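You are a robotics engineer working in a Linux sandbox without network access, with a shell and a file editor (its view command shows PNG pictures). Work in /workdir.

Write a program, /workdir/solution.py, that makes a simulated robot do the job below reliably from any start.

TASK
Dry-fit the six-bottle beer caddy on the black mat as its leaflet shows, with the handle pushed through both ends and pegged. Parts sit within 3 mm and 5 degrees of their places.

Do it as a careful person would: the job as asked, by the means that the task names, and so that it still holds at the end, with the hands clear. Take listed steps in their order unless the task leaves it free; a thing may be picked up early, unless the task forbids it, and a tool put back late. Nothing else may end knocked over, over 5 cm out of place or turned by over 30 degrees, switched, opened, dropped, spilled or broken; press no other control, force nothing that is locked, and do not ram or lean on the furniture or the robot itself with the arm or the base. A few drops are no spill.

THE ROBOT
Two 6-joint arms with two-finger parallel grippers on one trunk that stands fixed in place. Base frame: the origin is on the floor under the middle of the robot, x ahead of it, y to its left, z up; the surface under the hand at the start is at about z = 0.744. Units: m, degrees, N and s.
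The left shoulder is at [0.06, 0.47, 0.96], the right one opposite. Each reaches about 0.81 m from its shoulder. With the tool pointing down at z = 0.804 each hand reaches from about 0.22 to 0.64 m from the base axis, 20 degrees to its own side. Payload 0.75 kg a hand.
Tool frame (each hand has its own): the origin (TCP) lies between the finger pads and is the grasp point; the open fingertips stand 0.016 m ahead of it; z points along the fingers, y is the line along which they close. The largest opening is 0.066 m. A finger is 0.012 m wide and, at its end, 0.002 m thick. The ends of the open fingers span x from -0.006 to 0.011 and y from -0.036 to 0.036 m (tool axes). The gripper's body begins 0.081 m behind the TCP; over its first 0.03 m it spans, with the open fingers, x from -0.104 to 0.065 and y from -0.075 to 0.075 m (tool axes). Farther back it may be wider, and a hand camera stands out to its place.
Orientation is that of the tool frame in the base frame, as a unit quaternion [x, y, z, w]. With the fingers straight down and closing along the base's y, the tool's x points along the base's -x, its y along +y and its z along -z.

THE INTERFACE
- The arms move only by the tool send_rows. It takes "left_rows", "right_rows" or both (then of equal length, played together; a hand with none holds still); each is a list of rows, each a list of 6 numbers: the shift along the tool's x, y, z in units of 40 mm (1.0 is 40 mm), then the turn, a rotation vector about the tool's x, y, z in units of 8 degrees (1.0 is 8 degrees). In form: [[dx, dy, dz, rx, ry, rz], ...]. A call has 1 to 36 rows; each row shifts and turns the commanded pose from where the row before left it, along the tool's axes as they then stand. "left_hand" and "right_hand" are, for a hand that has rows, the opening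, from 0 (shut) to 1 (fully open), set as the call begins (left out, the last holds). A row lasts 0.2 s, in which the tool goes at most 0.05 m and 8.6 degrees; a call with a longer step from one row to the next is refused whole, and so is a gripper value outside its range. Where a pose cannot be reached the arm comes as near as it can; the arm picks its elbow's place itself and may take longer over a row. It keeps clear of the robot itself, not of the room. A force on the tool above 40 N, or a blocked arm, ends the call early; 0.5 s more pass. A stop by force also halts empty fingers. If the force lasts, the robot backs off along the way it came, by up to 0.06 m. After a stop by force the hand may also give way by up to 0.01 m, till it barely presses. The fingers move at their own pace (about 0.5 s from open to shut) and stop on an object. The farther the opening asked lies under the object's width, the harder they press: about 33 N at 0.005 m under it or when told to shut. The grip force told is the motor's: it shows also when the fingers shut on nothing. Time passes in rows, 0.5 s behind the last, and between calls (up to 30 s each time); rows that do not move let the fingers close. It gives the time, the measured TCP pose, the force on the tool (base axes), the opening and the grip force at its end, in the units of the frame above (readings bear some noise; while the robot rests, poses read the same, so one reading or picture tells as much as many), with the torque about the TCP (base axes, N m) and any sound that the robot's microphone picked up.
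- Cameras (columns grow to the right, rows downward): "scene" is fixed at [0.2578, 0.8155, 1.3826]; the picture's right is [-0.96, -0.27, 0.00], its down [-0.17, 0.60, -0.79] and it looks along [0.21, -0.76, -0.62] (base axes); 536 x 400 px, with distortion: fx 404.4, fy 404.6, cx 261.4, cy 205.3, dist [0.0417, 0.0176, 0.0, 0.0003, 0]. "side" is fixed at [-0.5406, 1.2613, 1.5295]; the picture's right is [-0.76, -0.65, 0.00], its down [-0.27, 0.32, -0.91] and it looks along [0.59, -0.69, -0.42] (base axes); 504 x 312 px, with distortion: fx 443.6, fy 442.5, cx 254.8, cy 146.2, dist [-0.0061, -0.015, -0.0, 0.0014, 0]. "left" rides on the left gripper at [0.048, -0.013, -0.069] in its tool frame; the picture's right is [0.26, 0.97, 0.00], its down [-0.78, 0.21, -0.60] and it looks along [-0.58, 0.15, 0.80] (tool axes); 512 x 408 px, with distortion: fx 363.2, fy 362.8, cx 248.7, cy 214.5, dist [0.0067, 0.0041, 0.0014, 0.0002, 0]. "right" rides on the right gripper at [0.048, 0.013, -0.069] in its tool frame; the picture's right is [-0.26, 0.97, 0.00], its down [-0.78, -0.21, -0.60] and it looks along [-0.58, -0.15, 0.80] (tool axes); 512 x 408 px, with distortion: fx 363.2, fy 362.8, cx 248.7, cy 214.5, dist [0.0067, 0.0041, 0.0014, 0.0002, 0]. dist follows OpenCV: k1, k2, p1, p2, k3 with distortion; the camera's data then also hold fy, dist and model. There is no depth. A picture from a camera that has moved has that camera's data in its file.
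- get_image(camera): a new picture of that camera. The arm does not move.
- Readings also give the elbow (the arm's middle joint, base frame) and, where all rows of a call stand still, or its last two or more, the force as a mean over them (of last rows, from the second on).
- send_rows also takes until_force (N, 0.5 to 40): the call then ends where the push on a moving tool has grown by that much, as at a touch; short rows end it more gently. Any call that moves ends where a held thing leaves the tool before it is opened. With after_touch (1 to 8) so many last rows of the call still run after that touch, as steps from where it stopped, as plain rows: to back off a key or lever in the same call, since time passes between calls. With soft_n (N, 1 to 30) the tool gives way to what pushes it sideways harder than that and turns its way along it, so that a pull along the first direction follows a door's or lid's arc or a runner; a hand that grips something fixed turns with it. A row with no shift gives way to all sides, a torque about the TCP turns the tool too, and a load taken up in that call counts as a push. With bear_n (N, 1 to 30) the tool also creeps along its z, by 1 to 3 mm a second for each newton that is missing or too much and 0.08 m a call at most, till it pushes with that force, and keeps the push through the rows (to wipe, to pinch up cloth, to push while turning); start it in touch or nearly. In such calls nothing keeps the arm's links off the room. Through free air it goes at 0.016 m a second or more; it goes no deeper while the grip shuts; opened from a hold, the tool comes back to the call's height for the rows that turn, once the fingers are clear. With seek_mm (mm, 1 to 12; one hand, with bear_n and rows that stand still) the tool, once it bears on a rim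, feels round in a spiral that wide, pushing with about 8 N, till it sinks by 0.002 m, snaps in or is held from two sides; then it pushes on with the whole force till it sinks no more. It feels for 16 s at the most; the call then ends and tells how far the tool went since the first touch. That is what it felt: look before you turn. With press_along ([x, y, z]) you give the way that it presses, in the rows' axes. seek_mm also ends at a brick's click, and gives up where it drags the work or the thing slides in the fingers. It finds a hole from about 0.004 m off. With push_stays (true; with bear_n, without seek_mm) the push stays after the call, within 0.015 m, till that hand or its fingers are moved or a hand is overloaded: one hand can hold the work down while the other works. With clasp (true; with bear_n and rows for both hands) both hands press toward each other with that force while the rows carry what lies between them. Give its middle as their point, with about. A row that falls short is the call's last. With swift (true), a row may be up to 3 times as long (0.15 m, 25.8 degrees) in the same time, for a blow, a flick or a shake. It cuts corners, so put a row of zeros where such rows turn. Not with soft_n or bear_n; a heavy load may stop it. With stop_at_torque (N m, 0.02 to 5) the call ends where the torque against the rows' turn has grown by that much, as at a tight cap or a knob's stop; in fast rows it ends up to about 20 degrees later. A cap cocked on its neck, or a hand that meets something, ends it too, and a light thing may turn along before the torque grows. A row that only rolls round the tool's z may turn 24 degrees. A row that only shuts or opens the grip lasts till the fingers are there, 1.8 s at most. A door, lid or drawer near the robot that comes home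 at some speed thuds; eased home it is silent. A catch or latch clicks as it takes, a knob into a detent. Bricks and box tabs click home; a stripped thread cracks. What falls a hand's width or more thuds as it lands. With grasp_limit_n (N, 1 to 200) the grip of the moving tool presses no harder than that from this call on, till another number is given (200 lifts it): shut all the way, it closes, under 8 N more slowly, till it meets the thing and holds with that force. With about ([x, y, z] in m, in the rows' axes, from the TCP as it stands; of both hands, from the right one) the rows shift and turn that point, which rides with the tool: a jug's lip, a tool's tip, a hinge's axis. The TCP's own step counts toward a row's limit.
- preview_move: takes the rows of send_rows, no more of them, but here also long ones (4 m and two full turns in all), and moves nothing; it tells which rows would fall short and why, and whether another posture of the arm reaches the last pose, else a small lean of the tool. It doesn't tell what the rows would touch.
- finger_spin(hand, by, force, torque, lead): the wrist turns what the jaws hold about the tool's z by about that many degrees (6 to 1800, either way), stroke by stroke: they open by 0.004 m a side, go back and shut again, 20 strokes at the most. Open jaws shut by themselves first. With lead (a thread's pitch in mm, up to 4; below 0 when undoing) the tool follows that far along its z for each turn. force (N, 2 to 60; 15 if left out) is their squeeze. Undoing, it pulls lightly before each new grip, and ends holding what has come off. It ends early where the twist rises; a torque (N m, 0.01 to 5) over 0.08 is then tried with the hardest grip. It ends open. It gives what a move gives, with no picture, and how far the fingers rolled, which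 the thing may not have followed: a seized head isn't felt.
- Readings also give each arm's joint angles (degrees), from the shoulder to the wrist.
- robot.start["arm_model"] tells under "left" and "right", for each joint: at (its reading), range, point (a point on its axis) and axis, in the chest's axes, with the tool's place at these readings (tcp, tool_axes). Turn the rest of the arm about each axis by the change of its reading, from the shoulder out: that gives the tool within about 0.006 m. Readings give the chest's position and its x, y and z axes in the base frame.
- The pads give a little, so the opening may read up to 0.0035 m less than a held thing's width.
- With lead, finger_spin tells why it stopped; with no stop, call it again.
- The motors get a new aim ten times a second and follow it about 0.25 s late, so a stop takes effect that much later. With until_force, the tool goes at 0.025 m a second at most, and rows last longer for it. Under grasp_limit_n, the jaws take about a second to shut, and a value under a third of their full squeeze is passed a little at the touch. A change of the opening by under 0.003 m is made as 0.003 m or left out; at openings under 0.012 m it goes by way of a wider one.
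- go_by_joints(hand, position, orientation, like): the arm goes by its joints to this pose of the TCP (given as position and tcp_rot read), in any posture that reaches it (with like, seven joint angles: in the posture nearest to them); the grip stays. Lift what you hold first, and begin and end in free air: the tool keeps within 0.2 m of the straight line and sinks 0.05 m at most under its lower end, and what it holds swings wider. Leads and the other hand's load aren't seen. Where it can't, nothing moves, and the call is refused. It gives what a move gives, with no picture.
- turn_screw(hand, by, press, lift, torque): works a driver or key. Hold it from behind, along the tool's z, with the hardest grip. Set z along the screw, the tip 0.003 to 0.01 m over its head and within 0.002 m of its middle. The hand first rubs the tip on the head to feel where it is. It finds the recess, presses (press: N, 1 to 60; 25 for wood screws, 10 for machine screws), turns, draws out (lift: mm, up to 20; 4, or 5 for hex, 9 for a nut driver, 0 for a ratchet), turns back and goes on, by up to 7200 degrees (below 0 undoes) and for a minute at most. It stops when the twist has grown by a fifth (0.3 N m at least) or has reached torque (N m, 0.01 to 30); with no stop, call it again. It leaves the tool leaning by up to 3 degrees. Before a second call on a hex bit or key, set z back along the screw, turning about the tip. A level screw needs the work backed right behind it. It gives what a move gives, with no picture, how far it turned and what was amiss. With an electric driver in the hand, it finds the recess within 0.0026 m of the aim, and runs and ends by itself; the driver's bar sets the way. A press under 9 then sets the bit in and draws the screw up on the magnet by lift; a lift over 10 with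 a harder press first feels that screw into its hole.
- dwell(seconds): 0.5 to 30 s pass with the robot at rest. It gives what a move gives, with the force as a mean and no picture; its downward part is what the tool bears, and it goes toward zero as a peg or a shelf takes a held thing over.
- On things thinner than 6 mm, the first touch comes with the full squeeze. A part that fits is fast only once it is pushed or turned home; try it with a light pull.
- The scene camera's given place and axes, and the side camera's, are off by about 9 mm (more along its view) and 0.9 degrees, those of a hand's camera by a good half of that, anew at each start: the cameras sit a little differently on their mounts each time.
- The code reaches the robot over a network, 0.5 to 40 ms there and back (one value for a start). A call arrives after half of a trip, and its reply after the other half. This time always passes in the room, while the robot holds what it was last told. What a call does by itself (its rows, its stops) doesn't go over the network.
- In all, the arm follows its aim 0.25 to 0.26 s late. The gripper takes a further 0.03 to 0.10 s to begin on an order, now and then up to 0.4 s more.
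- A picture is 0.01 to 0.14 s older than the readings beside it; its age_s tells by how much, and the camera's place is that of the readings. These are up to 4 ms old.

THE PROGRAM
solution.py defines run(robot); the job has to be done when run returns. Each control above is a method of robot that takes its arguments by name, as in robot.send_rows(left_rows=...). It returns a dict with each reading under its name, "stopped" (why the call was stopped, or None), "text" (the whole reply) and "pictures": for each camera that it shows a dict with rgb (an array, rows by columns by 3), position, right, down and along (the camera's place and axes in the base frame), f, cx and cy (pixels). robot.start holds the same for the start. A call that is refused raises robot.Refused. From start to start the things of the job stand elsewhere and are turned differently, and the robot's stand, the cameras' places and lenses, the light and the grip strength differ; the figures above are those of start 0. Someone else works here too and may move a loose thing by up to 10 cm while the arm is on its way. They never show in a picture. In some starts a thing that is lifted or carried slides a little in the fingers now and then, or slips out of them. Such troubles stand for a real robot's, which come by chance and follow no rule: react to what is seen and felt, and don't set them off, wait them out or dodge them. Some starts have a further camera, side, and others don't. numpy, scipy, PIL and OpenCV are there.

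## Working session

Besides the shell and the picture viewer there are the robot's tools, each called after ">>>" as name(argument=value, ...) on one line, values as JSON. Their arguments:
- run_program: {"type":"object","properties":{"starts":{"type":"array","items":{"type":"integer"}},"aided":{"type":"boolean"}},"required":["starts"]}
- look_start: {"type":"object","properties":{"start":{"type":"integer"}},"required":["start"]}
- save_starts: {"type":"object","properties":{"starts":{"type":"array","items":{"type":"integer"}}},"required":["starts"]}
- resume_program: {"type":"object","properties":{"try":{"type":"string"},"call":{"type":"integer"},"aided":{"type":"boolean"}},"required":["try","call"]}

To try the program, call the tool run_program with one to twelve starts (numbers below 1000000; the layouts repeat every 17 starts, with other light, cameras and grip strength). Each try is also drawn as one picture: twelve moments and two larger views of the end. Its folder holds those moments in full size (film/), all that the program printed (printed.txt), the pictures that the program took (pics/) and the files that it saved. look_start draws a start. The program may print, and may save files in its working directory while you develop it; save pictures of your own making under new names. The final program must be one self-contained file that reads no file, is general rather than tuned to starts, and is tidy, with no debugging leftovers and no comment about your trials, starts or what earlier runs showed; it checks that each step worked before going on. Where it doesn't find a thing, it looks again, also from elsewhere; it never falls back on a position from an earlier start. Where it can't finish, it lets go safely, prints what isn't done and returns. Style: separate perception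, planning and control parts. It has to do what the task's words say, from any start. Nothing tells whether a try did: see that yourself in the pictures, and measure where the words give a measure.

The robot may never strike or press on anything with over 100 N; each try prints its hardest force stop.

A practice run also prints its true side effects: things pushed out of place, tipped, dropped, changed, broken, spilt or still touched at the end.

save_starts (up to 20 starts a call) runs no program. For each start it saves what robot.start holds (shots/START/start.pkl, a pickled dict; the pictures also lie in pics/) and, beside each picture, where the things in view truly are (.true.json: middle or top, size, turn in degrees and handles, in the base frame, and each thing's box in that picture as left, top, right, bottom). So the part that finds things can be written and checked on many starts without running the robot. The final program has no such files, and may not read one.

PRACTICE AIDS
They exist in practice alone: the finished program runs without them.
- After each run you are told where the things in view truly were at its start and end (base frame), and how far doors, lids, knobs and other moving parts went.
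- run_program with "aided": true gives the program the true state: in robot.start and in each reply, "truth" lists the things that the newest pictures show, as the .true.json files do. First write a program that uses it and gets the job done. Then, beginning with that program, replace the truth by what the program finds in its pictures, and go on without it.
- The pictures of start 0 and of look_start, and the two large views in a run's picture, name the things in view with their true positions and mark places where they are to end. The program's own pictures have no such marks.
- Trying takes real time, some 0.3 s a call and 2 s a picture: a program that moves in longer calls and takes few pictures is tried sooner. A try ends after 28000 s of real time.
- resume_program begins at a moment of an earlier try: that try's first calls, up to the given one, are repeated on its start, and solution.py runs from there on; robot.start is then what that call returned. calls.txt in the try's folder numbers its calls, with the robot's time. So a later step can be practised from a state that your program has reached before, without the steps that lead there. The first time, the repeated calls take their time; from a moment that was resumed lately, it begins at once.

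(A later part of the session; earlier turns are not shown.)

```bash
cd /workdir && cat src/i_grip.py && cat src/l_crew.py
```

```text
# ---------------------------------------------------------------- planning: grips and hand-overs

class Pinch:
    """Grips across one pair of a part's faces, as tool poses in the part's axes. Its twins give further ones."""

    def __init__(self, kind, axis, width, centres, cost=0.0):
        self.width, self.cost = width * MM, cost
        flips, angles = grid([0, np.pi], np.arange(0, 360, 7.5) * DEG)
        turns = np.roll(np.eye(3), axis - 1, 0) @ rz(flips) @ ry(angles)
        poses = frame(turns, np.array(centres)[:, None] * MM - turns @ PAD).reshape(-1, 4, 4)
        gripper = Linkage("left").hand(self.width + 2 * MM)
        palm = Linkage("left").palm.grown(8 * MM)
        self.poses = poses[Boxes.join([gripper, palm]).at(poses).clearance(kind.shape.boxes, MM) > 0]


def flat(xs, zs):
    return [(x, 0, z) for x in xs for z in zs]


def slat_pinches(kind):
    return [Pinch(kind, 1, 12, flat((0, 18, 55, 75, 97), (0,)) + flat((0, 18, 55, 75), (7,))),
            Pinch(kind, 1, 5.8, [(114, 0, 2), (125, 0, 9)], 0.3), Pinch(kind, 2, 26, flat((0, 50, 95), (0,)), 1)]


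PINCHES = {
    FLOOR: [Pinch(FLOOR, 0, 13.6, [(125.2, 0, -3)])],
    PANEL: [Pinch(PANEL, 1, 12, flat((0, 16, 32), (100, 130, 160)) + flat((0, 14), (190,)) + flat((55,), (60, 90))),
            Pinch(PANEL, 0, 55, flat((0,), (214,)), 2)],
    LONG: [Pinch(LONG, 1, 6, flat((0, 12, 23, 49, 62, 78, 95), (66, 50)))],
    SHORT: [Pinch(SHORT, 1, 6, flat((0, 20, 40, 57), (61, 48)))],
    PALE: slat_pinches(PALE), RED: slat_pinches(RED),
    RAIL: [Pinch(RAIL, 1, 32, flat((0, 40, 80, 105, 126.5), (0,))),
           Pinch(RAIL, 2, 11, [(x, y, 0) for x in (0, 50, 90, 125) for y in (0, 8)], 0.3)],
    HANDLE: [Pinch(HANDLE, 1, 18, flat((0, 50, 100, 138), (0,))), Pinch(HANDLE, 2, 18, flat((0, 50, 100, 140), (0,)))],
    PEG: [Pinch(PEG, 1, 15, flat((0,), (7, 13, 19))), Pinch(PEG, 1, 8, flat((0,), (-13,)), 1.5)]}
SPARE = 8 * MM  # how much wider than the part the fingers open, at the least


class Hold:
    """One hand's grip on a part."""

    def __init__(self, hand, grip, width, cost=0.0, fitting=None):
        self.hand, self.grip, self.width, self.cost, self.fitting = hand, grip, width, cost, fitting
        self.pose = None  # of the part when the hand takes it over from the other
        self.twin = None  # the turn of the part's axes that the fitting takes
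        self.way = None  # the part's poses from where it is free to where the hand takes it


def width_across(kind, grip):
    """How wide the part is between the fingers of a grip."""
    pinches = PINCHES[kind]
    tips = (kind.twins @ grip @ frame(place=PAD))[:, None]
    apart = [np.min(norm((tips - pinch.poses @ frame(place=PAD))[..., :3, :] * [0, 0.05, 0, 1]).sum(-1)) for pinch in pinches]
    return pinches[int(np.argmin(apart))].width


def shortfall(value, enough):
    return np.where(value < 0, np.inf, np.clip(1 - value / enough, 0, 1) ** 2)


def strain(kind, poses, grips):
    """The cost of the twist that a part's weight puts on the fingers."""
    tools = poses @ grips
    lever = poses[..., :3, :3] @ kind.centre + poses[..., :3, 3] - tools[..., :3, 3] - tools[..., :3, :3] @ PAD
    torque = np.einsum("...ji,...j->...i", tools[..., :3, :3], np.cross(lever, -kind.weight * EZ))
    return np.sum((torque / [0.04, 0.08, 0.08]) ** 2, -1)


class Planner:
    """Chooses how a part gets from where it is into its place."""

    BACK = np.array([12, 30, 55, 85]) * MM
    WAYS = np.array([ry(angle * DEG) @ -EZ for angle in (0, 30, -30, 60, -60)])

    HAND_OVER = 3.0
    GRACE = 1.0 * MM  # by how much the boxes may overlap for a grip that is already taken

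    def __init__(self, world, part, fittings):
        self.world, self.part, self.kind, self.fittings = world, part, part.kind, fittings
        self.rng = np.random.default_rng()
        self.expected = 0.0

    def space(self, hand, width, others=()):
        return Space(self.world, hand, width + SPARE, ignored=[self.part], others=list(others))

    @staticmethod
    def rate(space, tools, grace=0.0):
        """The cost of rows of tool poses that follow each other."""
        q, clear = space.reach(tools, 12 * MM)
        return 4 * shortfall(clear + grace, 12 * MM) + 3 * shortfall(space.linkage.leeway(q).min(-1), 12 * DEG)

    def exits(self, space, tools, grips, grace=0.0):
        """For each tool pose the best straight way of the open fingers off the part, and its cost."""
        steps = frame(place=self.WAYS[:, None] * self.BACK[:, None])
        lines = tools[:, None, None] @ steps
        costs = self.rate(space, np.concatenate([np.broadcast_to(tools[:, None, None], lines[:, :, :1].shape), lines], 2), grace)
        free = space.gripper.at(grips[:, None] @ steps[:, -1]).clearance(self.kind.shape.boxes, 25 * MM)
        costs = 0.5 * costs + 2 * shortfall(free, 25 * MM) + 0.3 * (1 + self.WAYS[:, 2])
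        best = np.argmin(costs, 1)
        return lines[np.arange(len(best)), best], costs[np.arange(len(best)), best]

    def options(self, hand, poses, end=0):
        """The cost of each twin of each grip, for a part that goes through the poses to where it rests."""
        out = []
        for pinch in PINCHES[self.kind]:
            space, grips = self.space(hand, pinch.width), self.kind.twins[:, None] @ pinch.poses
            costs = pinch.cost + strain(self.kind, poses[-1], grips) + 0.5 * (end * grips[..., 0, 3] > 0.01)
            costs[space.linkage.leeway(space.linkage.joints(poses[-1] @ grips)) < 0] = np.inf
            good = np.isfinite(costs)
            costs[good] += np.where(space.reach((poses[-1] @ grips[good])[:, None], MM)[1] > 0, 0, np.inf)
            good = np.isfinite(costs)
            costs[good] += self.rate(space, poses @ grips[good][:, None])
            good = np.isfinite(costs) & (costs <= costs.min(0) + 0.3)
            costs[good] += self.exits(space, poses[-1] @ grips[good], grips[good])[1]
            out.append(np.where(good, costs, np.inf))
        return np.hstack(out)

    def lift(self):
        """The part's poses from where it is free of its neighbours down to where it rests."""
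        poses = moved(self.part.pose, np.arange(0.025, 0.3, 0.015)[:, None] * EZ)
        others = Boxes.join([body.boxes for body in self.world.present() if body is not self.part])
        free = self.kind.shape.boxes.at(poses).clearance(others, 15 * MM) >= 15 * MM
        return np.array([*poses[np.argmax(free)::-2], self.part.pose])

    def holds(self, hand, costs, fitting=None):
        """The grips that have a finite cost, each with its best twin, by their number."""
        pinches = [(pinch, pose) for pinch in PINCHES[self.kind] for pose in pinch.poses]
        twins = np.argmin(costs, 0)
        return {k: Hold(hand, self.kind.twins[twin] @ pinches[k][1], pinches[k][0].width, costs[twin, k], fitting)
                for k, twin in enumerate(twins) if np.isfinite(costs[twin, k])}

    def best_holds(self, hand, ways):
        """For each grip, the hold in the best of some ways, each of which is the part's poses and a fitting or None."""
        found = {}
        for poses, fitting in ways:
            costs = self.options(hand, poses, fitting.end) + fitting.cost if fitting else self.options(hand, poses)
            for k, hold in self.holds(hand, costs, fitting).items():
                if k not in found or hold.cost < found[k].cost:
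                    found[k], hold.way = hold, poses
        return found

    def first_holds(self, hand):
        """The holds that can take the part up, or back out of a fitting in which it has stuck."""
        begun = [(fitting.way_to(self.part.pose @ twin), inv(twin)) for fitting in self.fittings for twin in self.kind.twins[:4]]
        ways = [poses @ back for (poses, distance), back in begun if distance < 1]
        return self.best_holds(hand, [(poses, None) for poses in ways or [self.lift()]])

    def last_holds(self, hand):
        return self.best_holds(hand, [(fitting.outline(), fitting) for fitting in self.fittings])

    def present_cost(self, fittings, twins, grace):
        """The least cost of fitting the part as it is held, and the fitting and the twin of the part that have it."""
        hand, grips = self.part.parent, twins @ inv(self.part.value)
        space, best = self.space(hand, width_across(self.kind, grips[0])), (np.inf, None, None)
        for fitting in fittings:
            poses = fitting.outline()
            costs = (fitting.cost + 0.5 * (fitting.end * grips[:, 0, 3] > 0.01) + strain(self.kind, poses[-1], grips)
                     + self.rate(space, poses @ grips[:, None], grace) + self.exits(space, poses[-1] @ grips, grips, grace)[1])
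            best = min(best, (costs.min(), fitting, twins[np.argmin(costs)]), key=lambda each: each[0])
        return best

    def present_hold(self):
        grip = inv(self.part.value)
        hold = Hold(self.part.parent, grip, width_across(self.kind, grip))
        hold.cost, hold.fitting, hold.twin = self.present_cost(self.fittings, self.kind.twins, self.GRACE)
        return hold

    def few(self, holds, count):
        """Some good holds, of differing sorts."""
        return sorted(holds, key=lambda hold: hold.cost + self.rng.exponential(1.5))[:count]

    def pairs(self, givers, takers):
        """Pairs of holds that leave each other room, with their cost, the cheapest first."""
        found = []
        for taker in takers:
            grips = self.kind.twins[self.rng.permutation(len(self.kind.twins))[:6]] @ taker.grip
            fingers = taker.hand.linkage.hand(taker.width + 2 * SPARE).at(grips)
            for giver in givers:
                room = fingers.clearance(giver.hand.linkage.hand(giver.width + SPARE).at(giver.grip), 30 * MM)
                costs = giver.cost + taker.cost + 3 * shortfall(room - 3 * MM, 27 * MM)
                found += [(cost, giver, Hold(taker.hand, grip, taker.width, taker.cost, taker.fitting))
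                          for cost, grip in zip(costs, grips) if np.isfinite(cost)]
        return sorted(found, key=lambda pair: pair[0])

    def meeting(self, giver, taker):
        """The cost and the part's pose for handing it from one hold to the other."""
        count = 1500
        turns = np.vstack([rz(self.rng.uniform(-np.pi, np.pi, count)) @ rx(self.rng.normal(0, 0.1, count)),
                           Rotation.random(count, self.rng).as_matrix()])
        middle = (giver.grip[:3, 3] + taker.grip[:3, 3]) / 2
        places = self.rng.uniform([0.3, -0.1, 0.93], [0.48, 0.1, 1.15], (len(turns), 3))
        poses = frame(turns, places - turns @ middle)
        ready = taker.grip @ shift(z=-self.BACK[-1])
        qs = [hold.hand.linkage.joints(poses @ grip) for hold, grip in ((giver, giver.grip), (taker, taker.grip), (taker, ready))]
        costs = (2 * shortfall(np.min([giver.hand.linkage.leeway(q) for q in qs], 0) - 4 * DEG, 25 * DEG)
                 + 0.5 * (strain(self.kind, poses, giver.grip) + strain(self.kind, poses, taker.grip))
                 + 0.05 * np.sum((qs[0] - giver.hand.q) ** 2, 1) + 0.05 * np.sum(qs[1][:, 3:] ** 2, 1))
        for k in np.argsort(costs)[:8]:
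            if np.isfinite(costs[k]):
                arms = [Space.arm_of(hold.hand, q[k], hold.width + SPARE, 0) for hold, q in zip((giver, taker), qs)]
                loaded = Space(self.world, giver.hand, load=(self.part, inv(giver.grip)), others=[taker.hand.linkage.links(qs[1][k])])
                taking = self.space(taker.hand, taker.width, [giver.hand.linkage.links(qs[0][k])])
                if min(loaded.clearance(qs[0][k], 0.04), taking.clearance(qs[1][k], 0.04)) >= 0.04:
                    ways = [self.exits(self.space(hold.hand, hold.width, [arm]), (poses[k] @ hold.grip)[None], hold.grip[None])[1][0]
                            for hold, arm in zip((giver, taker), arms[::-1])]
                    if np.isfinite(sum(ways)):
                        return costs[k] + sum(ways) / 2, poses[k]
        return np.inf, None

    def hand_over(self, pairs, tries=12):
        """The cheapest of the first pairs that can meet: its cost and its two holds."""
        best = (np.inf, [])
        for number, (cost, giver, taker) in enumerate(pairs[:8 * tries]):
            if cost + self.HAND_OVER > best[0] or (number >= tries and best[1]):
                break
            more, taker.pose = self.meeting(giver, taker)
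            best = min(best, (cost + more + self.HAND_OVER, [giver, taker]), key=lambda plan: plan[0])
        return best

    def plan(self):
        """The holds through which the part passes; the last one fits it. If it is held, the first is the present one."""
        hands = self.world.hands.values()
        if isinstance(self.part.parent, Hand):
            present = self.present_hold()
            plans = [(present.cost, [present])]
            if present.cost < self.expected + 3:
                return [present]
            firsts = {hand: {-1: Hold(hand, present.grip, present.width)} if hand is present.hand else {} for hand in hands}
        else:
            firsts, plans = {hand: self.first_holds(hand) for hand in hands}, []
        lasts = {hand: self.last_holds(hand) for hand in hands}
        for hand in hands:
            plans += [(first.cost + lasts[hand][k].cost, [first]) for k, first in firsts[hand].items() if k in lasts[hand]]
        for hand in hands:
            other = self.world.other(hand)
            least = sum(min((hold.cost for hold in holds.values()), default=np.inf) for holds in (firsts[hand], lasts[other]))
            if least + self.HAND_OVER < min((cost for cost, _ in plans), default=np.inf):
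                plans.append(self.hand_over(self.pairs(self.few(firsts[hand].values(), 10), self.few(lasts[other].values(), 14))))
        if not any(np.isfinite(cost) for cost, _ in plans):
            plans = [self.by_way_of(self.world.other(hand), firsts[hand], lasts[hand]) for hand in hands]
        cost, holds = min(plans, key=lambda plan: plan[0])
        if not np.isfinite(cost):
            raise NoWay(f"no way was found to bring the {self.kind.name} into its place")
        self.expected = min((hold.cost for each in lasts.values() for hold in each.values()), default=cost)
        return holds

    def resting_place(self):
        """A pose in which the hand can set the part down, rather flat, clear of everything else."""
        hand, shape, count = self.part.parent, self.kind.shape, 4000
        sides = np.array([rx(k * 90 * DEG) for k in range(4)] + [ry(90 * DEG), ry(-90 * DEG)])
        heights = -np.min(sides[:, 2] @ shape.edges[:, 0].T, 1)
        tall = np.abs(sides[:, 2]) @ (shape.high - shape.low)
        side = self.rng.integers(len(sides), size=count)
        places = np.c_[self.rng.uniform([-0.27, -0.4], [0.1, 0.5], (count, 2)), heights[side] + self.rng.choice([1, 5, 13, 23], count) * MM]
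        poses = self.world.bench.pose @ frame(rz(self.rng.integers(8, size=count) * 45 * DEG) @ sides[side], places)
        space = Space(self.world, hand, hand.opening + SPARE, (self.part, self.part.value))
        lines = np.array([moved(poses, up * EZ) for up in (0.06, 0.03, 0)]).swapaxes(0, 1) @ inv(self.part.value)
        good = np.flatnonzero(space.reach(lines, MM)[1] > 0)
        if not len(good):
            raise NoWay(f"there is no room to put the {self.kind.name} down")
        costs = places[:, 2] - heights[side] + tall[side] + 0.02 * norm(poses[:, :3, 3] - self.part.pose[:3, 3])
        return poses[good[np.argmin(costs[good])]]

    def by_way_of(self, helper, firsts, lasts):
        """A plan in which one hand changes its grip while the helper holds the part."""
        costs = np.hstack([pinch.cost + strain(self.kind, np.eye(4), pinch.poses) for pinch in PINCHES[self.kind]])
        middles = self.few(self.holds(helper, costs[None]).values(), 60)
        onward = [(middle, self.hand_over(self.pairs([middle], self.few(lasts.values(), 4)), 1)[0]) for middle in middles[:30] if lasts]
        takers = [Hold(helper, middle.grip, middle.width, cost) for middle, cost in onward if np.isfinite(cost)]
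        return self.hand_over(self.pairs(self.few(firsts.values(), 6), takers))


# ---------------------------------------------------------------- control: both arms and the cameras

class Crew:
    """Takes pictures and moves the arms, keeping each out of the other's way."""

    RESTS = np.array([20, -22, 108, 0, 80, 20]) * DEG

    def __init__(self, robot, world):
        self.robot, self.world = robot, world
        self.drives = {hand: Drive(robot, world, hand) for hand in world.hands.values()}

    def look(self, name, recent=None):
        sighting = Sighting(self.world, name, Picture(self.robot.get_image(camera=name)["pictures"][name]))
        sighting.absorb()
        if name in HANDS:
            sighting.review(recent)
        return sighting

    def space(self, hand, opening=None, others=None):
        part = self.world.held(hand)
        return Space(self.world, hand, opening, part and (part, part.value), others=others)

    def sweep(self, hand, tools, opening=None):
        """The room that an arm and its load take in some tool poses."""
        part = self.world.held(hand)
        return ([Space.arm_of(hand, q, opening) for q in hand.linkage.joints(tools)]
                + ([part.shape.boxes.at(tool @ part.value).grown(8 * MM) for tool in tools] if part else []))

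    def rest(self, hand):
        if norm(hand.q - self.RESTS) > 0.1:
            space = self.space(hand)
            self.drives[hand].travel(space, space.route(hand.q, self.RESTS))

    def go(self, hand, q, opening=None, further=()):
        """Brings an arm to joint angles. The other, if it is idle, first makes room for that and for further tool poses."""
        other = self.world.other(hand)
        room = self.sweep(hand, np.array([hand.linkage.tool(q), *further]), opening)
        if not self.world.held(other) and Space.arm_of(other).clearance(Boxes.join(room), 0.02) < 0.01:
            self.rest(other)
        space = self.space(hand, opening and max(opening, hand.opening))
        try:
            corners = space.route(hand.q, q, patience=150)
        except NoWay:
            if not self.world.held(other):
                self.rest(other)
            space = self.space(hand, opening and max(opening, hand.opening))
            corners = space.route(hand.q, q)
        self.drives[hand].travel(space, corners, opening)

    def post(self, watcher, question, others=(), used=()):
        """The posture from which an idle arm answers a question best, clear of further boxes."""
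        opening, watcher.opening = watcher.opening, FULL_OPEN
        try:
            space = self.space(watcher, others=[Space.arm_of(self.world.other(watcher)), *others])
            return Lookout(self.world, watcher, used).best(space, question)[0]
        finally:
            watcher.opening = opening

    def stand(self, watcher, q):
        if norm(watcher.q - q) > DEG or watcher.opening < FULL_OPEN - 5 * MM:
            self.go(watcher, q, FULL_OPEN)

    def inspect(self, part, used=()):
        """Looks closely, with an idle hand, at where a part is thought to be."""
        at = part.pose @ frame(place=part.shape.middle)
        for watcher in sorted(self.world.idle(), key=lambda hand: norm(hand.linkage.shoulder - at[:3, 3])):
            with suppress(NoWay):
                with doubting(self.world, part):
                    q = self.post(watcher, Question(self.world, part, (part.parent, at, spread(1, np.inf))), used=used)
                self.stand(watcher, q)
                return self.look(watcher.name, part)
        raise NoWay(f"the {part.kind.name} cannot be looked at")


class Search:
    """Makes sure that the loose parts are where they are thought to be, and finds those that are not."""

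    def __init__(self, crew, sightings=()):
        self.crew, self.world, self.sightings = crew, crew.world, list(sightings)

    def check(self, part):
        used = []
        while not part.lost and abs(part.sureness) < 1 and len(used) < 3:
            part.trust = np.maximum(part.trust, 0)
            self.sightings.append(self.crew.inspect(part, used))
            used.append(self.world.cameras[self.sightings[-1].name].pose[:3, 3])
        if part.trust[0] < 1 or part.sureness < 0:
            self.world.lose(part)
        else:
            part.trust = np.maximum(part.trust, 1)

    def sweep(self, unseen):
        views = [(*Lookout(self.world, hand).widest(self.crew.space(hand, FULL_OPEN), unseen), hand) for hand in self.world.idle()]
        _, q, hand = max(views, key=lambda view: view[0])
        self.crew.stand(hand, q)
        return self.crew.look(hand.name)

    def seek(self, part):
        """Follows the best guess until two cameras from different sides bear it out."""
        if all(sighting.name in HANDS for sighting in self.sightings):
            self.sightings += [self.crew.look(name) for name in self.world.cameras if name not in HANDS]
        unseen, refuted, used, best = Unseen(self.world, part.pose[:3, 3]), [], [], (0, 0, None)
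        for sighting in self.sightings:
            unseen.strike(sighting)
        for _ in range(14):
            finder = Finder(self.world, self.sightings, refuted)
            pose, score = finder.best(part)
            witnesses, deniers = finder.witnesses(part, pose)
            if deniers > 1:
                witnesses = []
            best = max(best, (len(witnesses), score, pose), key=lambda guess: guess[:2])
            sights = unit(np.reshape(witnesses, (-1, 3)) - pose[:3, 3])
            if np.min(sights @ sights.T, initial=1) < np.cos(15 * DEG):
                best = (2, score, pose)
                break
            if norm(pose[:3, 3] - part.pose[:3, 3]) > 0.03:
                used = []
            if score > 20 and len(used) < 3 and deniers < 2:
                part.reset(pose, spread(3, 3))
                self.sightings.append(self.crew.inspect(part, used + witnesses))
                used.append(self.world.cameras[self.sightings[-1].name].pose[:3, 3])
            else:
                refuted += [pose[:3, 3]] if score > 20 else []
                self.sightings.append(self.sweep(unseen))
            unseen.strike(self.sightings[-1])
        if best[0]:
            part.reset(best[2], spread(1.5, 3 if part.kind is PEG else 1))
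            part.lost, part.trust[:] = False, (1, 0)
            self.check(part)
        part.sought = part.lost

    def run(self, parts):
        self.world.searching = True
        try:
            for part in parts:
                self.check(part)
            for part in sorted(parts, key=lambda each: -each.shape.radius):
                if part.lost:
                    self.seek(part)
        finally:
            self.world.searching = False
```

```bash
cd /workdir && cat src/e_track.py
```

```text
# ---------------------------------------------------------------- perception: matching edges

class Evidence:
    """How much edge (pixels) of a body a picture should show, and which share of it is there beyond chance.

    Both are given for all edges, and then for those that tell the body's place along each of its axes."""

    def __init__(self, amount=np.zeros(4), found=np.zeros(4)):
        self.amount, self.found = amount, found
        self.support = found / np.maximum(amount, 1e-6)

    def __add__(self, other):
        return Evidence(self.amount + other.amount, self.found + other.found)

    @property
    def margin(self):
        return self.found - 0.25 * self.amount

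    @property
    def votes(self):
        """What it adds to the trust in the body."""
        return np.r_[self.margin[0] / 30, (self.found[1:] - 0.15 * self.amount[1:]) / 10]

    @property
    def against(self):
        return self.votes.min() < -0.4


class Sighting:
    """One picture, set against what the world is believed to be."""

    def __init__(self, world, name, picture):
        self.world, self.belief, self.picture, self.name = world, world.belief, picture, name
        self.camera = world.cameras[name]
        self.rng = np.random.default_rng(0)
        self.play = {body: self.belief.cov[body.slot, body.slot].copy() for body in world.bodies}
        self.evidence, self.refound = {}, []

    def solids(self):
        """What can be seen: (frame, shape, pose) of the bodies and the fingers, and the boxes of the arms."""
        solids = [(body, body.shape, body.pose) for body in self.world.present()]
        screens = [PEEPHOLE.at(body.pose) for body in self.world.present() if body.kind is PANEL]
        for hand in self.world.hands.values():
            solids += [(hand, shape, pose) for shape, pose in hand.fingers()]
            if hand is not self.camera.parent:
                screens.append(hand.boxes())
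            else:
                screens += [roots.at(hand.pose @ shift(y=side * hand.opening / 2)) for side, roots in FINGER_ROOTS.items()]
        return solids, Boxes.join(screens)

    def stretches(self, frames, firm=None, spacing=12, margin=3):
        """The visible edges of some frames, with how each error moves their pixels.

        Firm edges are those that the body's own play leaves in place; firm=None takes all."""
        lens, picture, eye = self.camera.lens, self.picture, self.camera.pose
        picture.set_lens(lens.value)
        solids, screens = self.solids()
        wanted = [k for k, solid in enumerate(solids) if solid[0] in frames]
        seen = Stretches(picture, eye, [solid[1:] for solid in solids], wanted, screens, spacing, margin)
        pull = picture.flow(local(eye, seen.point)) @ eye[:3, :3].T
        pull = np.concatenate([pull, np.cross(seen.point[:, None], pull)], 2)
        flow, own = np.zeros((len(pull), 2, len(self.belief.cov))), self.camera.motion()
        still, axis = np.ones(len(pull), bool), np.ones((len(pull), 4))
        for k in np.unique(seen.owner):
            body, mine = solids[k][0], seen.owner == k
            flow[mine] = pull[mine] @ (body.motion() - own)
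            rows = np.einsum("ni,nij->nj", seen.normal[mine], pull[mine]) @ adjoint(body.pose)
            axis[mine, 1:] = unit(rows[:, :3]) ** 2
            if body in self.play and body.root is not body:
                still[mine] = np.sum(rows @ self.play[body] * rows, 1) < 2.0 ** 2
        flow[:, :, lens.slot] = np.dstack([seen.pixel - picture.centre, np.tile(np.eye(2), (len(pull), 1, 1))])
        seen.add(flow=flow, rows=np.einsum("ni,nij->nj", seen.normal, flow), firm=still, axis=axis,
                 plainness=np.array([solid[1].plainness for solid in solids])[seen.owner],
                 edge=seen.edge + 1000 * seen.owner, owner=np.array([frames.index(solids[k][0]) for k in seen.owner], int))
        if firm is not None:
            seen.keep(still == firm)
        return seen

    def worth(self, seen, trust=1.0):
        """The weight of each stretch: those of one edge share its bias."""
        trust = trust * np.minimum(seen.length / 10, 1) * np.where(seen.crowded(), 0.15, 1)
        _, edge = np.unique(seen.edge, return_inverse=True)
        scale = self.picture.focal[0] / norm(seen.point - self.camera.pose[:3, 3])
        bias = (0.3 if self.name in HANDS else 1.5) ** 2 + (0.2 * MM * scale) ** 2
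        return trust / (0.4 ** 2 + bias * np.bincount(edge, trust)[edge] / 2)

    def search(self, frames, firm, start, blur):
        """The correction that lays the edges best on those of the picture; None if there is no need to search."""
        seen = self.stretches(frames, None if firm else firm, spacing=20, margin=-25 if blur > 3 else 0)
        seen.keep(self.rng.permutation(len(seen))[:260])
        leading = seen.firm | (not firm)
        if leading.sum() < 2:
            return None
        used = np.flatnonzero(np.any(seen.flow != 0, (0, 1)))
        values, vectors = np.linalg.eigh(self.belief.cov[np.ix_(used, used)])
        whiten = vectors[:, values > 1e-14] / np.sqrt(values[values > 1e-14])
        root = self.belief.cov[:, used] @ whiten
        moves, across = seen.flow.reshape(-1, len(root)) @ root, seen.rows[leading] @ root
        squares, modes = np.linalg.eigh(2 * across.T @ across / len(across))
        count = min(np.sum(squares > 1.0), 7)
        if count == 0:
            return None
        sizes, modes = np.sqrt(squares[-count:]), modes.T[-count:]
        now, moves = modes @ whiten.T @ start[used], (modes @ moves.T).astype(np.float32)
        layers = self.picture.edges.layers(seen.normal)
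        weights, pixels = (seen.length / np.where(leading, 20, 30)).astype(np.float32), seen.pixel.astype(np.float32)

        def score(steps):
            shifted = pixels + (steps.astype(np.float32) @ moves).reshape(len(steps), -1, 2)
            return self.picture.edges.near(shifted, layers, blur) @ weights - 0.15 * np.sum((steps + now) ** 2, 1)

        width = np.ones(count) * 1.3 if blur > 3 else np.minimum(1.2, 3 / sizes)
        number = int(np.clip(150 * np.prod(np.maximum(width * sizes / blur, 1)), 600, 20000))
        steps = self.rng.normal(size=(number, count)) * width * self.rng.uniform(0.3, 1.2, (number, 1))
        for jitter in (1.2, 0.8, 0.5, 0.3):
            best = steps[np.argsort(-score(steps))[:50]]
            noise = self.rng.normal(size=(1000, count)) * np.minimum(jitter * blur / sizes, 0.4)
            steps = np.vstack([best, np.repeat(best, 20, 0) + noise])
        return start + root @ (steps[np.argmax(score(steps))] @ modes)

    def solve(self, seen, start, sigma):
        """The correction that fits the stretches to the steps that lie about sigma from them."""
        likely = seen.strength * np.exp(-0.5 * ((seen.offset - seen.moved[:, None]) / sigma) ** 2)
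        total = likely.sum(1)
        misses = np.sum(likely * seen.offset, 1) / np.maximum(total, 1e-9)
        seen.add(weight=self.worth(seen, total / (total + 0.08)) / max(sigma, 1) ** 2)
        used, _, gain = self.belief.gain(seen.rows, seen.weight)
        step = gain @ (seen.rows[:, used].T @ (seen.weight * (misses + seen.rows @ start)))
        seen.add(moved=seen.rows @ (step - start))
        return step

    def probe(self, frames, firm=None):
        """The stretches, with the colour steps that lie across them."""
        seen = self.stretches(frames, firm)
        offset, strength = self.picture.steps(seen.pixel, seen.normal, seen.length, 8)
        seen.add(offset=offset, strength=strength, moved=np.zeros(len(seen)))
        return seen

    @staticmethod
    def weigh(seen, count):
        """The evidence for each of the frames."""
        near = np.abs(seen.offset - seen.moved[:, None])
        hit = np.max(seen.strength * np.exp(-0.5 * (near / 1.0) ** 2), 1, initial=0)
        chance = np.sum(seen.strength * ((near > 2.5) & (near < 8)), 1) * 0.2
        amounts = [seen.axis.T * seen.length * (seen.owner == k) for k in range(count)]
        return [Evidence(amount @ seen.plainness, amount @ (hit - chance)) for amount in amounts]

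    def lay(self, frames, firm=None):
        """Fits the frames' edges to the picture, and keeps the result as far as the picture bears it out."""
        saved, step = self.belief.save(), np.zeros(len(self.belief.cov))

        def move_to(new):
            self.belief.restore(saved)
            self.belief.correct(new)
            return new

        searched = False
        for blur in (4, 2.5):
            found = self.search(frames, firm, step, blur)
            if found is not None:
                step, searched = move_to(found), True
        for sigmas in ((2.5, 2, 1.5), (1.5, 1.1, 0.9)):
            seen, start = self.probe(frames, firm), step
            if len(seen) < 2:
                move_to(0 * step)
                return False
            for sigma in sigmas:
                step = self.solve(seen, start, sigma)
            move_to(step)
        for k, evidence in enumerate(self.weigh(seen, len(frames))):
            doubted = evidence.margin < (np.array([10, 5, 5, 5]) if searched and len(frames) == 1 else -3)
            seen.keep((seen.owner != k) | np.all(seen.axis[:, doubted] < 0.3, 1))
        if len(seen) < 2 or sum(self.weigh(seen, len(frames)), Evidence()).margin[0] < (10 if searched else 0):
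            move_to(0 * step)
            return False
        move_to(self.solve(seen, start, 0.8))
        self.belief.cov = self.belief.narrowed(seen.rows, seen.weight)
        return True

    def absorb(self):
        """Takes the picture in. While it matches poorly, other ways to lay the edges are tried."""
        saved, tries = self.belief.save(), []
        for _ in range(3):
            self.belief.restore(saved)
            self.lay_all()
            total = self.total(self.evidence)
            tries.append((total.margin[0], self.belief.save()))
            if total.support[0] > (0.4 if self.name in HANDS else 0.3):
                return
        self.belief.restore(max(tries, key=lambda each: each[0])[1])
        self.assess()

    def lay_all(self):
        """Lays the edges that stand firmly together, and the loose ones body by body, the plainest first."""
        bodies = self.world.present()
        seen = self.stretches(bodies, spacing=25, margin=-10)
        firm, loose = (np.bincount(seen.owner, seen.length * mask, len(bodies)) for mask in (seen.firm, ~seen.firm))
        groups = [(amount / 2, [body], False) for body, amount in zip(bodies, loose)]
        for root in {body.root: None for body in bodies}:
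            family = [k for k, body in enumerate(bodies) if (body.root is root and firm[k] > 0) or body.parent is root]
            groups.append((firm[family].sum(), [bodies[k] for k in family], True))
        for amount, frames, still in sorted(groups, key=lambda group: -group[0]):
            if amount > 10:
                self.lay(frames, still)
        self.assess()

    def assess(self):
        bodies = self.world.present()
        self.evidence = dict(zip(bodies, self.weigh(self.probe(bodies), len(bodies))))
        to_bench = inv(self.world.bench.pose)
        carried = [body.boxes.grown(1.5 * MM) for body in bodies if isinstance(body.parent, Hand)]
        self.eye, self.screens = to_bench @ self.camera.pose, Boxes.join([self.arms(), *carried]).at(to_bench)

    def arms(self):
        fingers = [shape.boxes.at(pose) for hand in self.world.hands.values() for shape, pose in hand.fingers()]
        return Boxes.join([self.solids()[1], *fingers]).grown(1.5 * MM)

    def total(self, bodies):
        return sum((self.evidence[body] for body in bodies), Evidence())

    def regain(self, body):
        """Looks near its last place for a body that is not there, and for what is fitted to it."""
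        frames = self.world.family(body)
        saved, before, overall = self.belief.save(), self.total(frames), self.total(self.evidence)
        body.disturb(*body.play())
        if self.lay(frames) and (body.place is not None or body.parent is not self.world.bench or self.world.overlap(body) < 4 * MM):
            self.assess()
            after = self.total(frames)
            gain = min(after.margin[0] - max(before.margin[0], 0), self.total(self.evidence).margin[0] - overall.margin[0])
            if after.support[0] > (0.27 if after.votes[1] > 2 else 0.35) and not after.against and gain > 15:
                self.refound.append(body)
                return True
        self.belief.restore(saved)
        self.assess()
        return False

    def slide(self, body):
        """Shifts a long part along its length if the picture shows that it ends elsewhere."""
        clue = Clue(self.picture, self.camera.pose, self.arms(), [each for each in self.world.present() if each is not body])
        steps = frame(place=np.outer(np.arange(-50, 51) * 2 * MM, EX))
        scores = clue.score(Marks(body.shape.edges, body.shape.soft, 1200), body.pose @ steps, 2.5)
        if scores.max() < max(scores[48:53].max(), 0) + 25:
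            return
        saved, before = self.belief.save(), self.evidence[body]
        body.value = body.value @ steps[np.argmax(scores)]
        body.disturb(spread((5, 0.5, 0.5), 0.3))
        self.lay([body])
        self.assess()
        after = self.evidence[body]
        if after.support[0] > 0.3 and after.votes[:2].sum() > before.votes[:2].sum() + 1 and not after.against:
            self.refound.append(body)
        else:
            self.belief.restore(saved)
            self.assess()

    def roll(self, handle):
        """Turns the handle about its length if the picture shows its bores on the other two faces."""
        before, quarter = self.evidence[handle].found[0], frame(rx(90 * DEG))
        handle.relabel(quarter)
        self.assess()
        if self.evidence[handle].found[0] < before + 15:
            handle.relabel(inv(quarter))
            self.assess()

    def regain_parts(self, recent):
        free = [part for part in self.evidence if part.kind and (part.place is None or part.kind is PANEL or part is recent)]
        for part in sorted(free, key=lambda each: self.evidence[each].margin[0]):
            if self.evidence[part].against:
                self.regain(part)
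        return self.total(self.evidence).margin[0]

    def review(self, recent=None):
        """Looks again for the parts that can shift, or for the whole caddy, if the picture speaks against them."""
        caddy, saved = self.total(self.world.family(self.world.floor)), self.belief.save()
        margin = self.regain_parts(recent)
        if caddy.margin[0] < 0.08 * caddy.amount[0] - 10:
            unmoved = self.belief.save()
            self.belief.restore(saved)
            self.assess()
            if not self.regain(self.world.floor) or self.regain_parts(recent) < margin + 30:
                self.belief.restore(unmoved)
                self.assess()
        if recent in self.evidence and recent.may_slide:
            self.slide(recent)
            if recent.kind is HANDLE:
                self.roll(recent)
        for body, evidence in self.evidence.items():
            body.trust = np.full(2, 0.5) if body in self.refound else np.clip(body.trust + evidence.votes[:2], -1, 3)
```

```bash
cd /workdir && cat src/d_belief.py
```

```text
# ---------------------------------------------------------------- perception: what is believed, and how surely

def spread(place, turn):
    """Standard deviations of a small step from those of its shift (mm) and turn (degrees)."""
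    return np.r_[np.broadcast_to(place, 3) * MM, np.broadcast_to(turn, 3) * DEG]


class Belief:
    """One Kalman filter over the errors of everything that is estimated."""

    def __init__(self):
        self.cov = np.zeros((0, 0))
        self.members = []

    def add(self, member, deviations):
        first = len(self.cov)
        self.cov = np.pad(self.cov, (0, len(deviations)))
        slot = slice(first, len(self.cov))
        self.cov[slot, slot] = np.diag(np.square(deviations))
        self.members.append(member)
        return slot

    def correct(self, step):
        for member in self.members:
            member.correct(step[member.slot])

    def save(self):
        return self.cov.copy(), [member.value.copy() for member in self.members]

    def restore(self, saved):
        self.cov = saved[0].copy()
        for member, value in zip(self.members, saved[1]):
            member.value = value.copy()

    def gain(self, rows, weights):
        """The columns that the rows touch, and the matrix that turns their weighted sum into a correction."""
        used = np.flatnonzero(np.any(rows != 0, 0))
        info = (rows[:, used].T * weights) @ rows[:, used]
        return used, info, self.cov[:, used] @ np.linalg.inv(np.eye(len(used)) + info @ self.cov[np.ix_(used, used)])

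    def narrowed(self, rows, weights):
        """The covariance after measurements with these rows and weights."""
        used, info, gain = self.gain(rows, weights)
        cov = self.cov - gain @ info @ self.cov[used]
        return (cov + cov.T) / 2

    def measure(self, rows, misses, deviations):
        weights = 1 / np.square(deviations)
        used, _, gain = self.gain(rows, weights)
        self.correct(gain @ (rows[:, used].T @ (weights * misses)))
        self.cov = self.narrowed(rows, weights)


class Lens:
    """The errors of a camera's focal length (as a share) and of its centre (pixels)."""

    def __init__(self, belief):
        self.value = np.zeros(3)
        self.slot = belief.add(self, [0.008, 2.0, 2.0])

    def correct(self, step):
        self.value = self.value + step


class Frame:
    """Something rigid. Its value is its pose in its parent's axes."""

    def __init__(self, belief, parent, value, deviations):
        self.belief, self.parent, self.value = belief, parent, value
        self.slot = belief.add(self, deviations)

    def correct(self, step):
        self.value = self.value @ twist(step)

    @property
    def pose(self):
        return self.value if self.parent is None else self.parent.pose @ self.value

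    def motion(self):
        """How each error moves this frame: rows of shift and turn about the base's origin."""
        out = np.zeros((6, len(self.belief.cov))) if self.parent is None else self.parent.motion()
        out[:, self.slot] = adjoint(self.pose)
        return out

    def against(self, other, at):
        """How each error moves this frame against another, in the axes of the pose 'at'."""
        return adjoint(inv(at)) @ (self.motion() - other.motion())

    def doubt(self, other, at=None):
        """Standard deviations of this frame's place and turn against another."""
        rows = self.against(other, self.pose if at is None else at)
        return np.sqrt(np.abs(np.sum(rows @ self.belief.cov * rows, 1)))

    def attach(self, parent):
        """From now on this frame moves with another parent."""
        change = np.eye(len(self.belief.cov))
        change[self.slot] = self.against(parent, self.pose)
        self.belief.cov = change @ self.belief.cov @ change.T
        self.parent, self.value = parent, inv(parent.pose) @ self.pose

    def relabel(self, turn):
        """Gives the frame other axes."""
        change = np.eye(len(self.belief.cov))
        change[self.slot, self.slot] = adjoint(inv(turn))
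        self.belief.cov, self.value = change @ self.belief.cov @ change.T, self.value @ turn

    def disturb(self, deviations, at=None):
        """Adds doubt, given in the axes of the pose 'at'."""
        carry = np.eye(6) if at is None else adjoint(inv(self.pose) @ at)
        self.belief.cov[self.slot, self.slot] += carry * np.square(deviations) @ carry.T

    def reset(self, pose, deviations):
        """Forgets what was known: the frame is at about this pose."""
        self.value = inv(self.parent.pose) @ pose
        self.belief.cov[self.slot] = self.belief.cov[:, self.slot] = 0
        self.disturb(deviations)

    def constrain(self, other, at, misses, deviations):
        """Takes in that this frame has to move by the misses against another, where the deviation is finite."""
        known = np.isfinite(deviations)
        self.belief.measure(self.against(other, at)[known], np.asarray(misses)[known], deviations[known])


class Body(Frame):
    """A solid in the scene. A part also has a kind."""

    def __init__(self, belief, parent, value, deviations, shape, kind=None):
        super().__init__(belief, parent, value, deviations)
        self.shape, self.kind = shape, kind
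        self.lost = self.sought = False
        self.trust = np.zeros(2)  # how far pictures have lately borne out its pose, and its place along its length; 1 is enough
        self.place = None  # where it belongs, in the floor's axes, once it is fitted

    @property
    def root(self):
        """The frame with which this one stands or moves."""
        if self.kind is FLOOR or isinstance(self.parent, Hand):
            return self
        return self.parent

    @property
    def boxes(self):
        return self.shape.boxes.at(self.pose)

    @property
    def may_slide(self):
        return self.place is None and self.shape.radius > 0.1

    @property
    def sureness(self):
        return self.trust.min() if self.may_slide else self.trust[0]

    def confine(self):
        """The joints keep a fitted part near its place."""
        off = local(self.place, self.value[:3, 3]) * [self.kind is not HANDLE, 1, 0]
        self.value = moved(self.value, self.place[:3, :3] @ (np.clip(off, -1.8 * MM, 1.8 * MM) - off))

    def play(self):
        """How a part may have shifted unseen, and the pose in whose axes that is told."""
        if isinstance(self.parent, Hand):
            return spread((6, 1, 6), (2, 6, 2)), self.parent.pose @ frame(place=PAD)
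        if self.place is not None and self.kind is not FLOOR:
            return spread((1.5, 1, 3), (2.5, 1, 0.7)), self.pose
        along = 8 if self.kind is FLOOR else max(200 * self.shape.radius, 8)
        return spread((along, 8, 0.5), (0.3, 0.3, 4)), frame(rz(heading(self.pose)), self.pose[:3, 3])


class Hand(Frame):
    """A tool frame. Its value is a wobble on top of the joints' readings, offsets and give under load."""

    WOBBLE, PLAY = spread(0.7, 0.12), np.array([0.12, 0.15, 0.15, 0.25, 0.25, 0.25]) * DEG

    class Joints:
        def __init__(self, belief, linkage):
            self.belief, self.linkage, self.value = belief, linkage, np.zeros(18)
            self.slot = belief.add(self, np.r_[np.array([0.8, 1.0, 1.2, 2, 2, 2]) * DEG, Hand.PLAY,
                                               np.array([0, 0.1, 0.15, 0.5, 0.5, 0.5]) * DEG])
            self.read = np.zeros(6)

        def correct(self, step):
            self.value = self.value + step

        def mix(self, read):
            return np.hstack([np.eye(6), np.eye(6), np.diag(self.linkage.loads(read))])

        def true(self, read):
            return read + self.mix(read) @ self.value

        def state(self):
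            key = (self.read.tobytes(), self.value.tobytes())
            if getattr(self, "key", None) != key:
                q = self.true(self.read)
                self.key, self.known = key, (q, self.linkage.tool(q), self.linkage.screws(q) @ self.mix(self.read))
            return self.known

        @property
        def pose(self):
            return self.state()[1]

        def motion(self):
            out = np.zeros((6, len(self.belief.cov)))
            out[:, self.slot] = self.state()[2]
            return out

    def __init__(self, belief, name):
        self.name, self.linkage = name, Linkage(name)
        super().__init__(belief, Hand.Joints(belief, self.linkage), np.eye(4), self.WOBBLE)
        self.opening = FULL_OPEN

    @property
    def q(self):
        """The joint angles that the arm truly has."""
        return self.parent.state()[0]

    def reading_for(self, q):
        """What the joints read when the tool is truly where the angles q put it."""
        q = self.linkage.joints(self.linkage.tool(q) @ inv(self.value))
        return q - (self.parent.true(q) - q)

    def follow(self, reply):
        """Takes in a reading; the tool's pose tells the joint angles more finely than they are given."""
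        read = np.delete(reply[self.name + "_joint angles"], 2) * DEG
        tool = self.linkage.tool(read)
        told = frame(Rotation.from_quat(reply[self.name + "_tcp_rot"]).as_matrix(), reply[self.name + "_position"])
        rows = np.vstack([adjoint(inv(tool)) @ self.linkage.screws(read) / spread(0.06, 0.035)[:, None], np.eye(6) / (0.03 * DEG)])
        read = read + np.linalg.lstsq(rows, np.r_[gap(tool, told) / spread(0.06, 0.035), np.zeros(6)], rcond=None)[0]
        self.opening = max(reply[self.name + "_gripper_width"], 0)
        self.move(read)

    def move(self, read):
        """The farther the arm moves, the less its old wobble tells."""
        kept = np.exp(-max(norm(read - self.parent.read) - 0.15 * DEG, 0) / 0.6)
        self.parent.read = read
        play = np.arange(6, 12) + self.parent.slot.start
        index, cov = np.r_[play, self.slot], self.belief.cov
        cov[index] *= kept
        cov[:, index] *= kept
        cov[index, index] += (1 - kept ** 2) * np.r_[self.PLAY, self.WOBBLE] ** 2
        self.parent.value[6:12] *= kept
        self.value = blend(np.eye(4), self.value, kept)

    def boxes(self):
        return Boxes.join([self.linkage.hand(self.opening).at(self.pose), self.linkage.links(self.q)])

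    def fingers(self):
        return [(shape, self.pose @ shift(y=side * self.opening / 2)) for side, shape in FINGERS.items()]


class Camera(Frame):
    def __init__(self, belief, parent, value):
        super().__init__(belief, parent, value, spread((6, 6, 10), 0.7) if parent is None else spread((3, 3, 8), 0.55))
        self.lens = Lens(belief)


class World:
    """The robot, the bench and the parts, as far as they are known."""

    def __init__(self, start):
        self.belief = Belief()
        self.hands = {name: Hand(self.belief, name) for name in HANDS}
        self.follow(start)
        self.cameras, self.pictures = {}, {name: Picture(data) for name, data in start["pictures"].items()}
        for name, picture in self.pictures.items():
            hand = self.hands.get(name)
            self.cameras[name] = Camera(self.belief, hand, inv(hand.pose) @ picture.told if hand else picture.told)
        self.bench, self.bodies, self.searching = None, [], False

    def follow(self, reply):
        for hand in self.hands.values():
            hand.follow(reply)

    def furnish(self, bench):
        """Expects the racks, and the parts in them, on a bench at about this pose."""
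        self.bench = Frame(self.belief, None, bench, spread((10, 10, 3), (0.15, 0.15, 1)))
        self.mat = Body(self.belief, self.bench, np.eye(4), spread((5, 5, 0.2), (0.02, 0.02, 2)), MAT)
        self.bodies = [Body(self.belief, self.bench, np.eye(4), spread((1, 1, 0.3), 0.05), shape) for shape in RACKS]
        self.bodies.append(self.mat)
        for kind, pose, play in RACKED:
            part = Body(self.belief, self.bench, pose, spread(0.3, 0.2), kind.shape, kind)
            part.disturb(spread((*play[:2], 0), (0, 0, play[2])))
            self.bodies.append(part)
        for _ in PEG.places:
            self.bodies.append(Body(self.belief, self.bench, np.eye(4), spread(1, 1), PEG.shape, PEG))
            self.bodies[-1].lost = True
        self.floor = self.parts(FLOOR)[0]
        self.floor.place = np.eye(4)

    def parts(self, kind=None):
        return [body for body in self.bodies if body.kind and kind in (None, body.kind)]

    def fitted(self, kind=None):
        return [part for part in self.parts(kind) if part.place is not None]

    def loose(self, kind=None):
        return [part for part in self.parts(kind) if part.place is None and part.parent is self.bench]

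    def lose(self, part):
        part.attach(self.bench)
        part.lost, part.place, part.trust[:] = True, np.eye(4) if part is self.floor else None, 0

    def present(self):
        return [body for body in self.bodies if not body.lost]

    def family(self, body):
        return [each for each in self.present() if body in (each, each.parent)]

    def held(self, hand):
        return next((body for body in self.bodies if body.parent is hand), None)

    def other(self, hand):
        return next(each for each in self.hands.values() if each is not hand)

    def idle(self):
        return [hand for hand in self.hands.values() if not self.held(hand)]

    def overlap(self, body):
        """How deep a body would stick in the other parts."""
        others = [part.boxes for part in self.present() if part.kind and body not in (part, part.parent) and part is not body.parent]
        return -float(body.boxes.clearance(Boxes.join(others), 0))

    def slack(self, body):
        """How much room a body is given beyond its outline."""
        return 4 * MM if body.kind is PEG and body.parent is self.bench else 0.0
```

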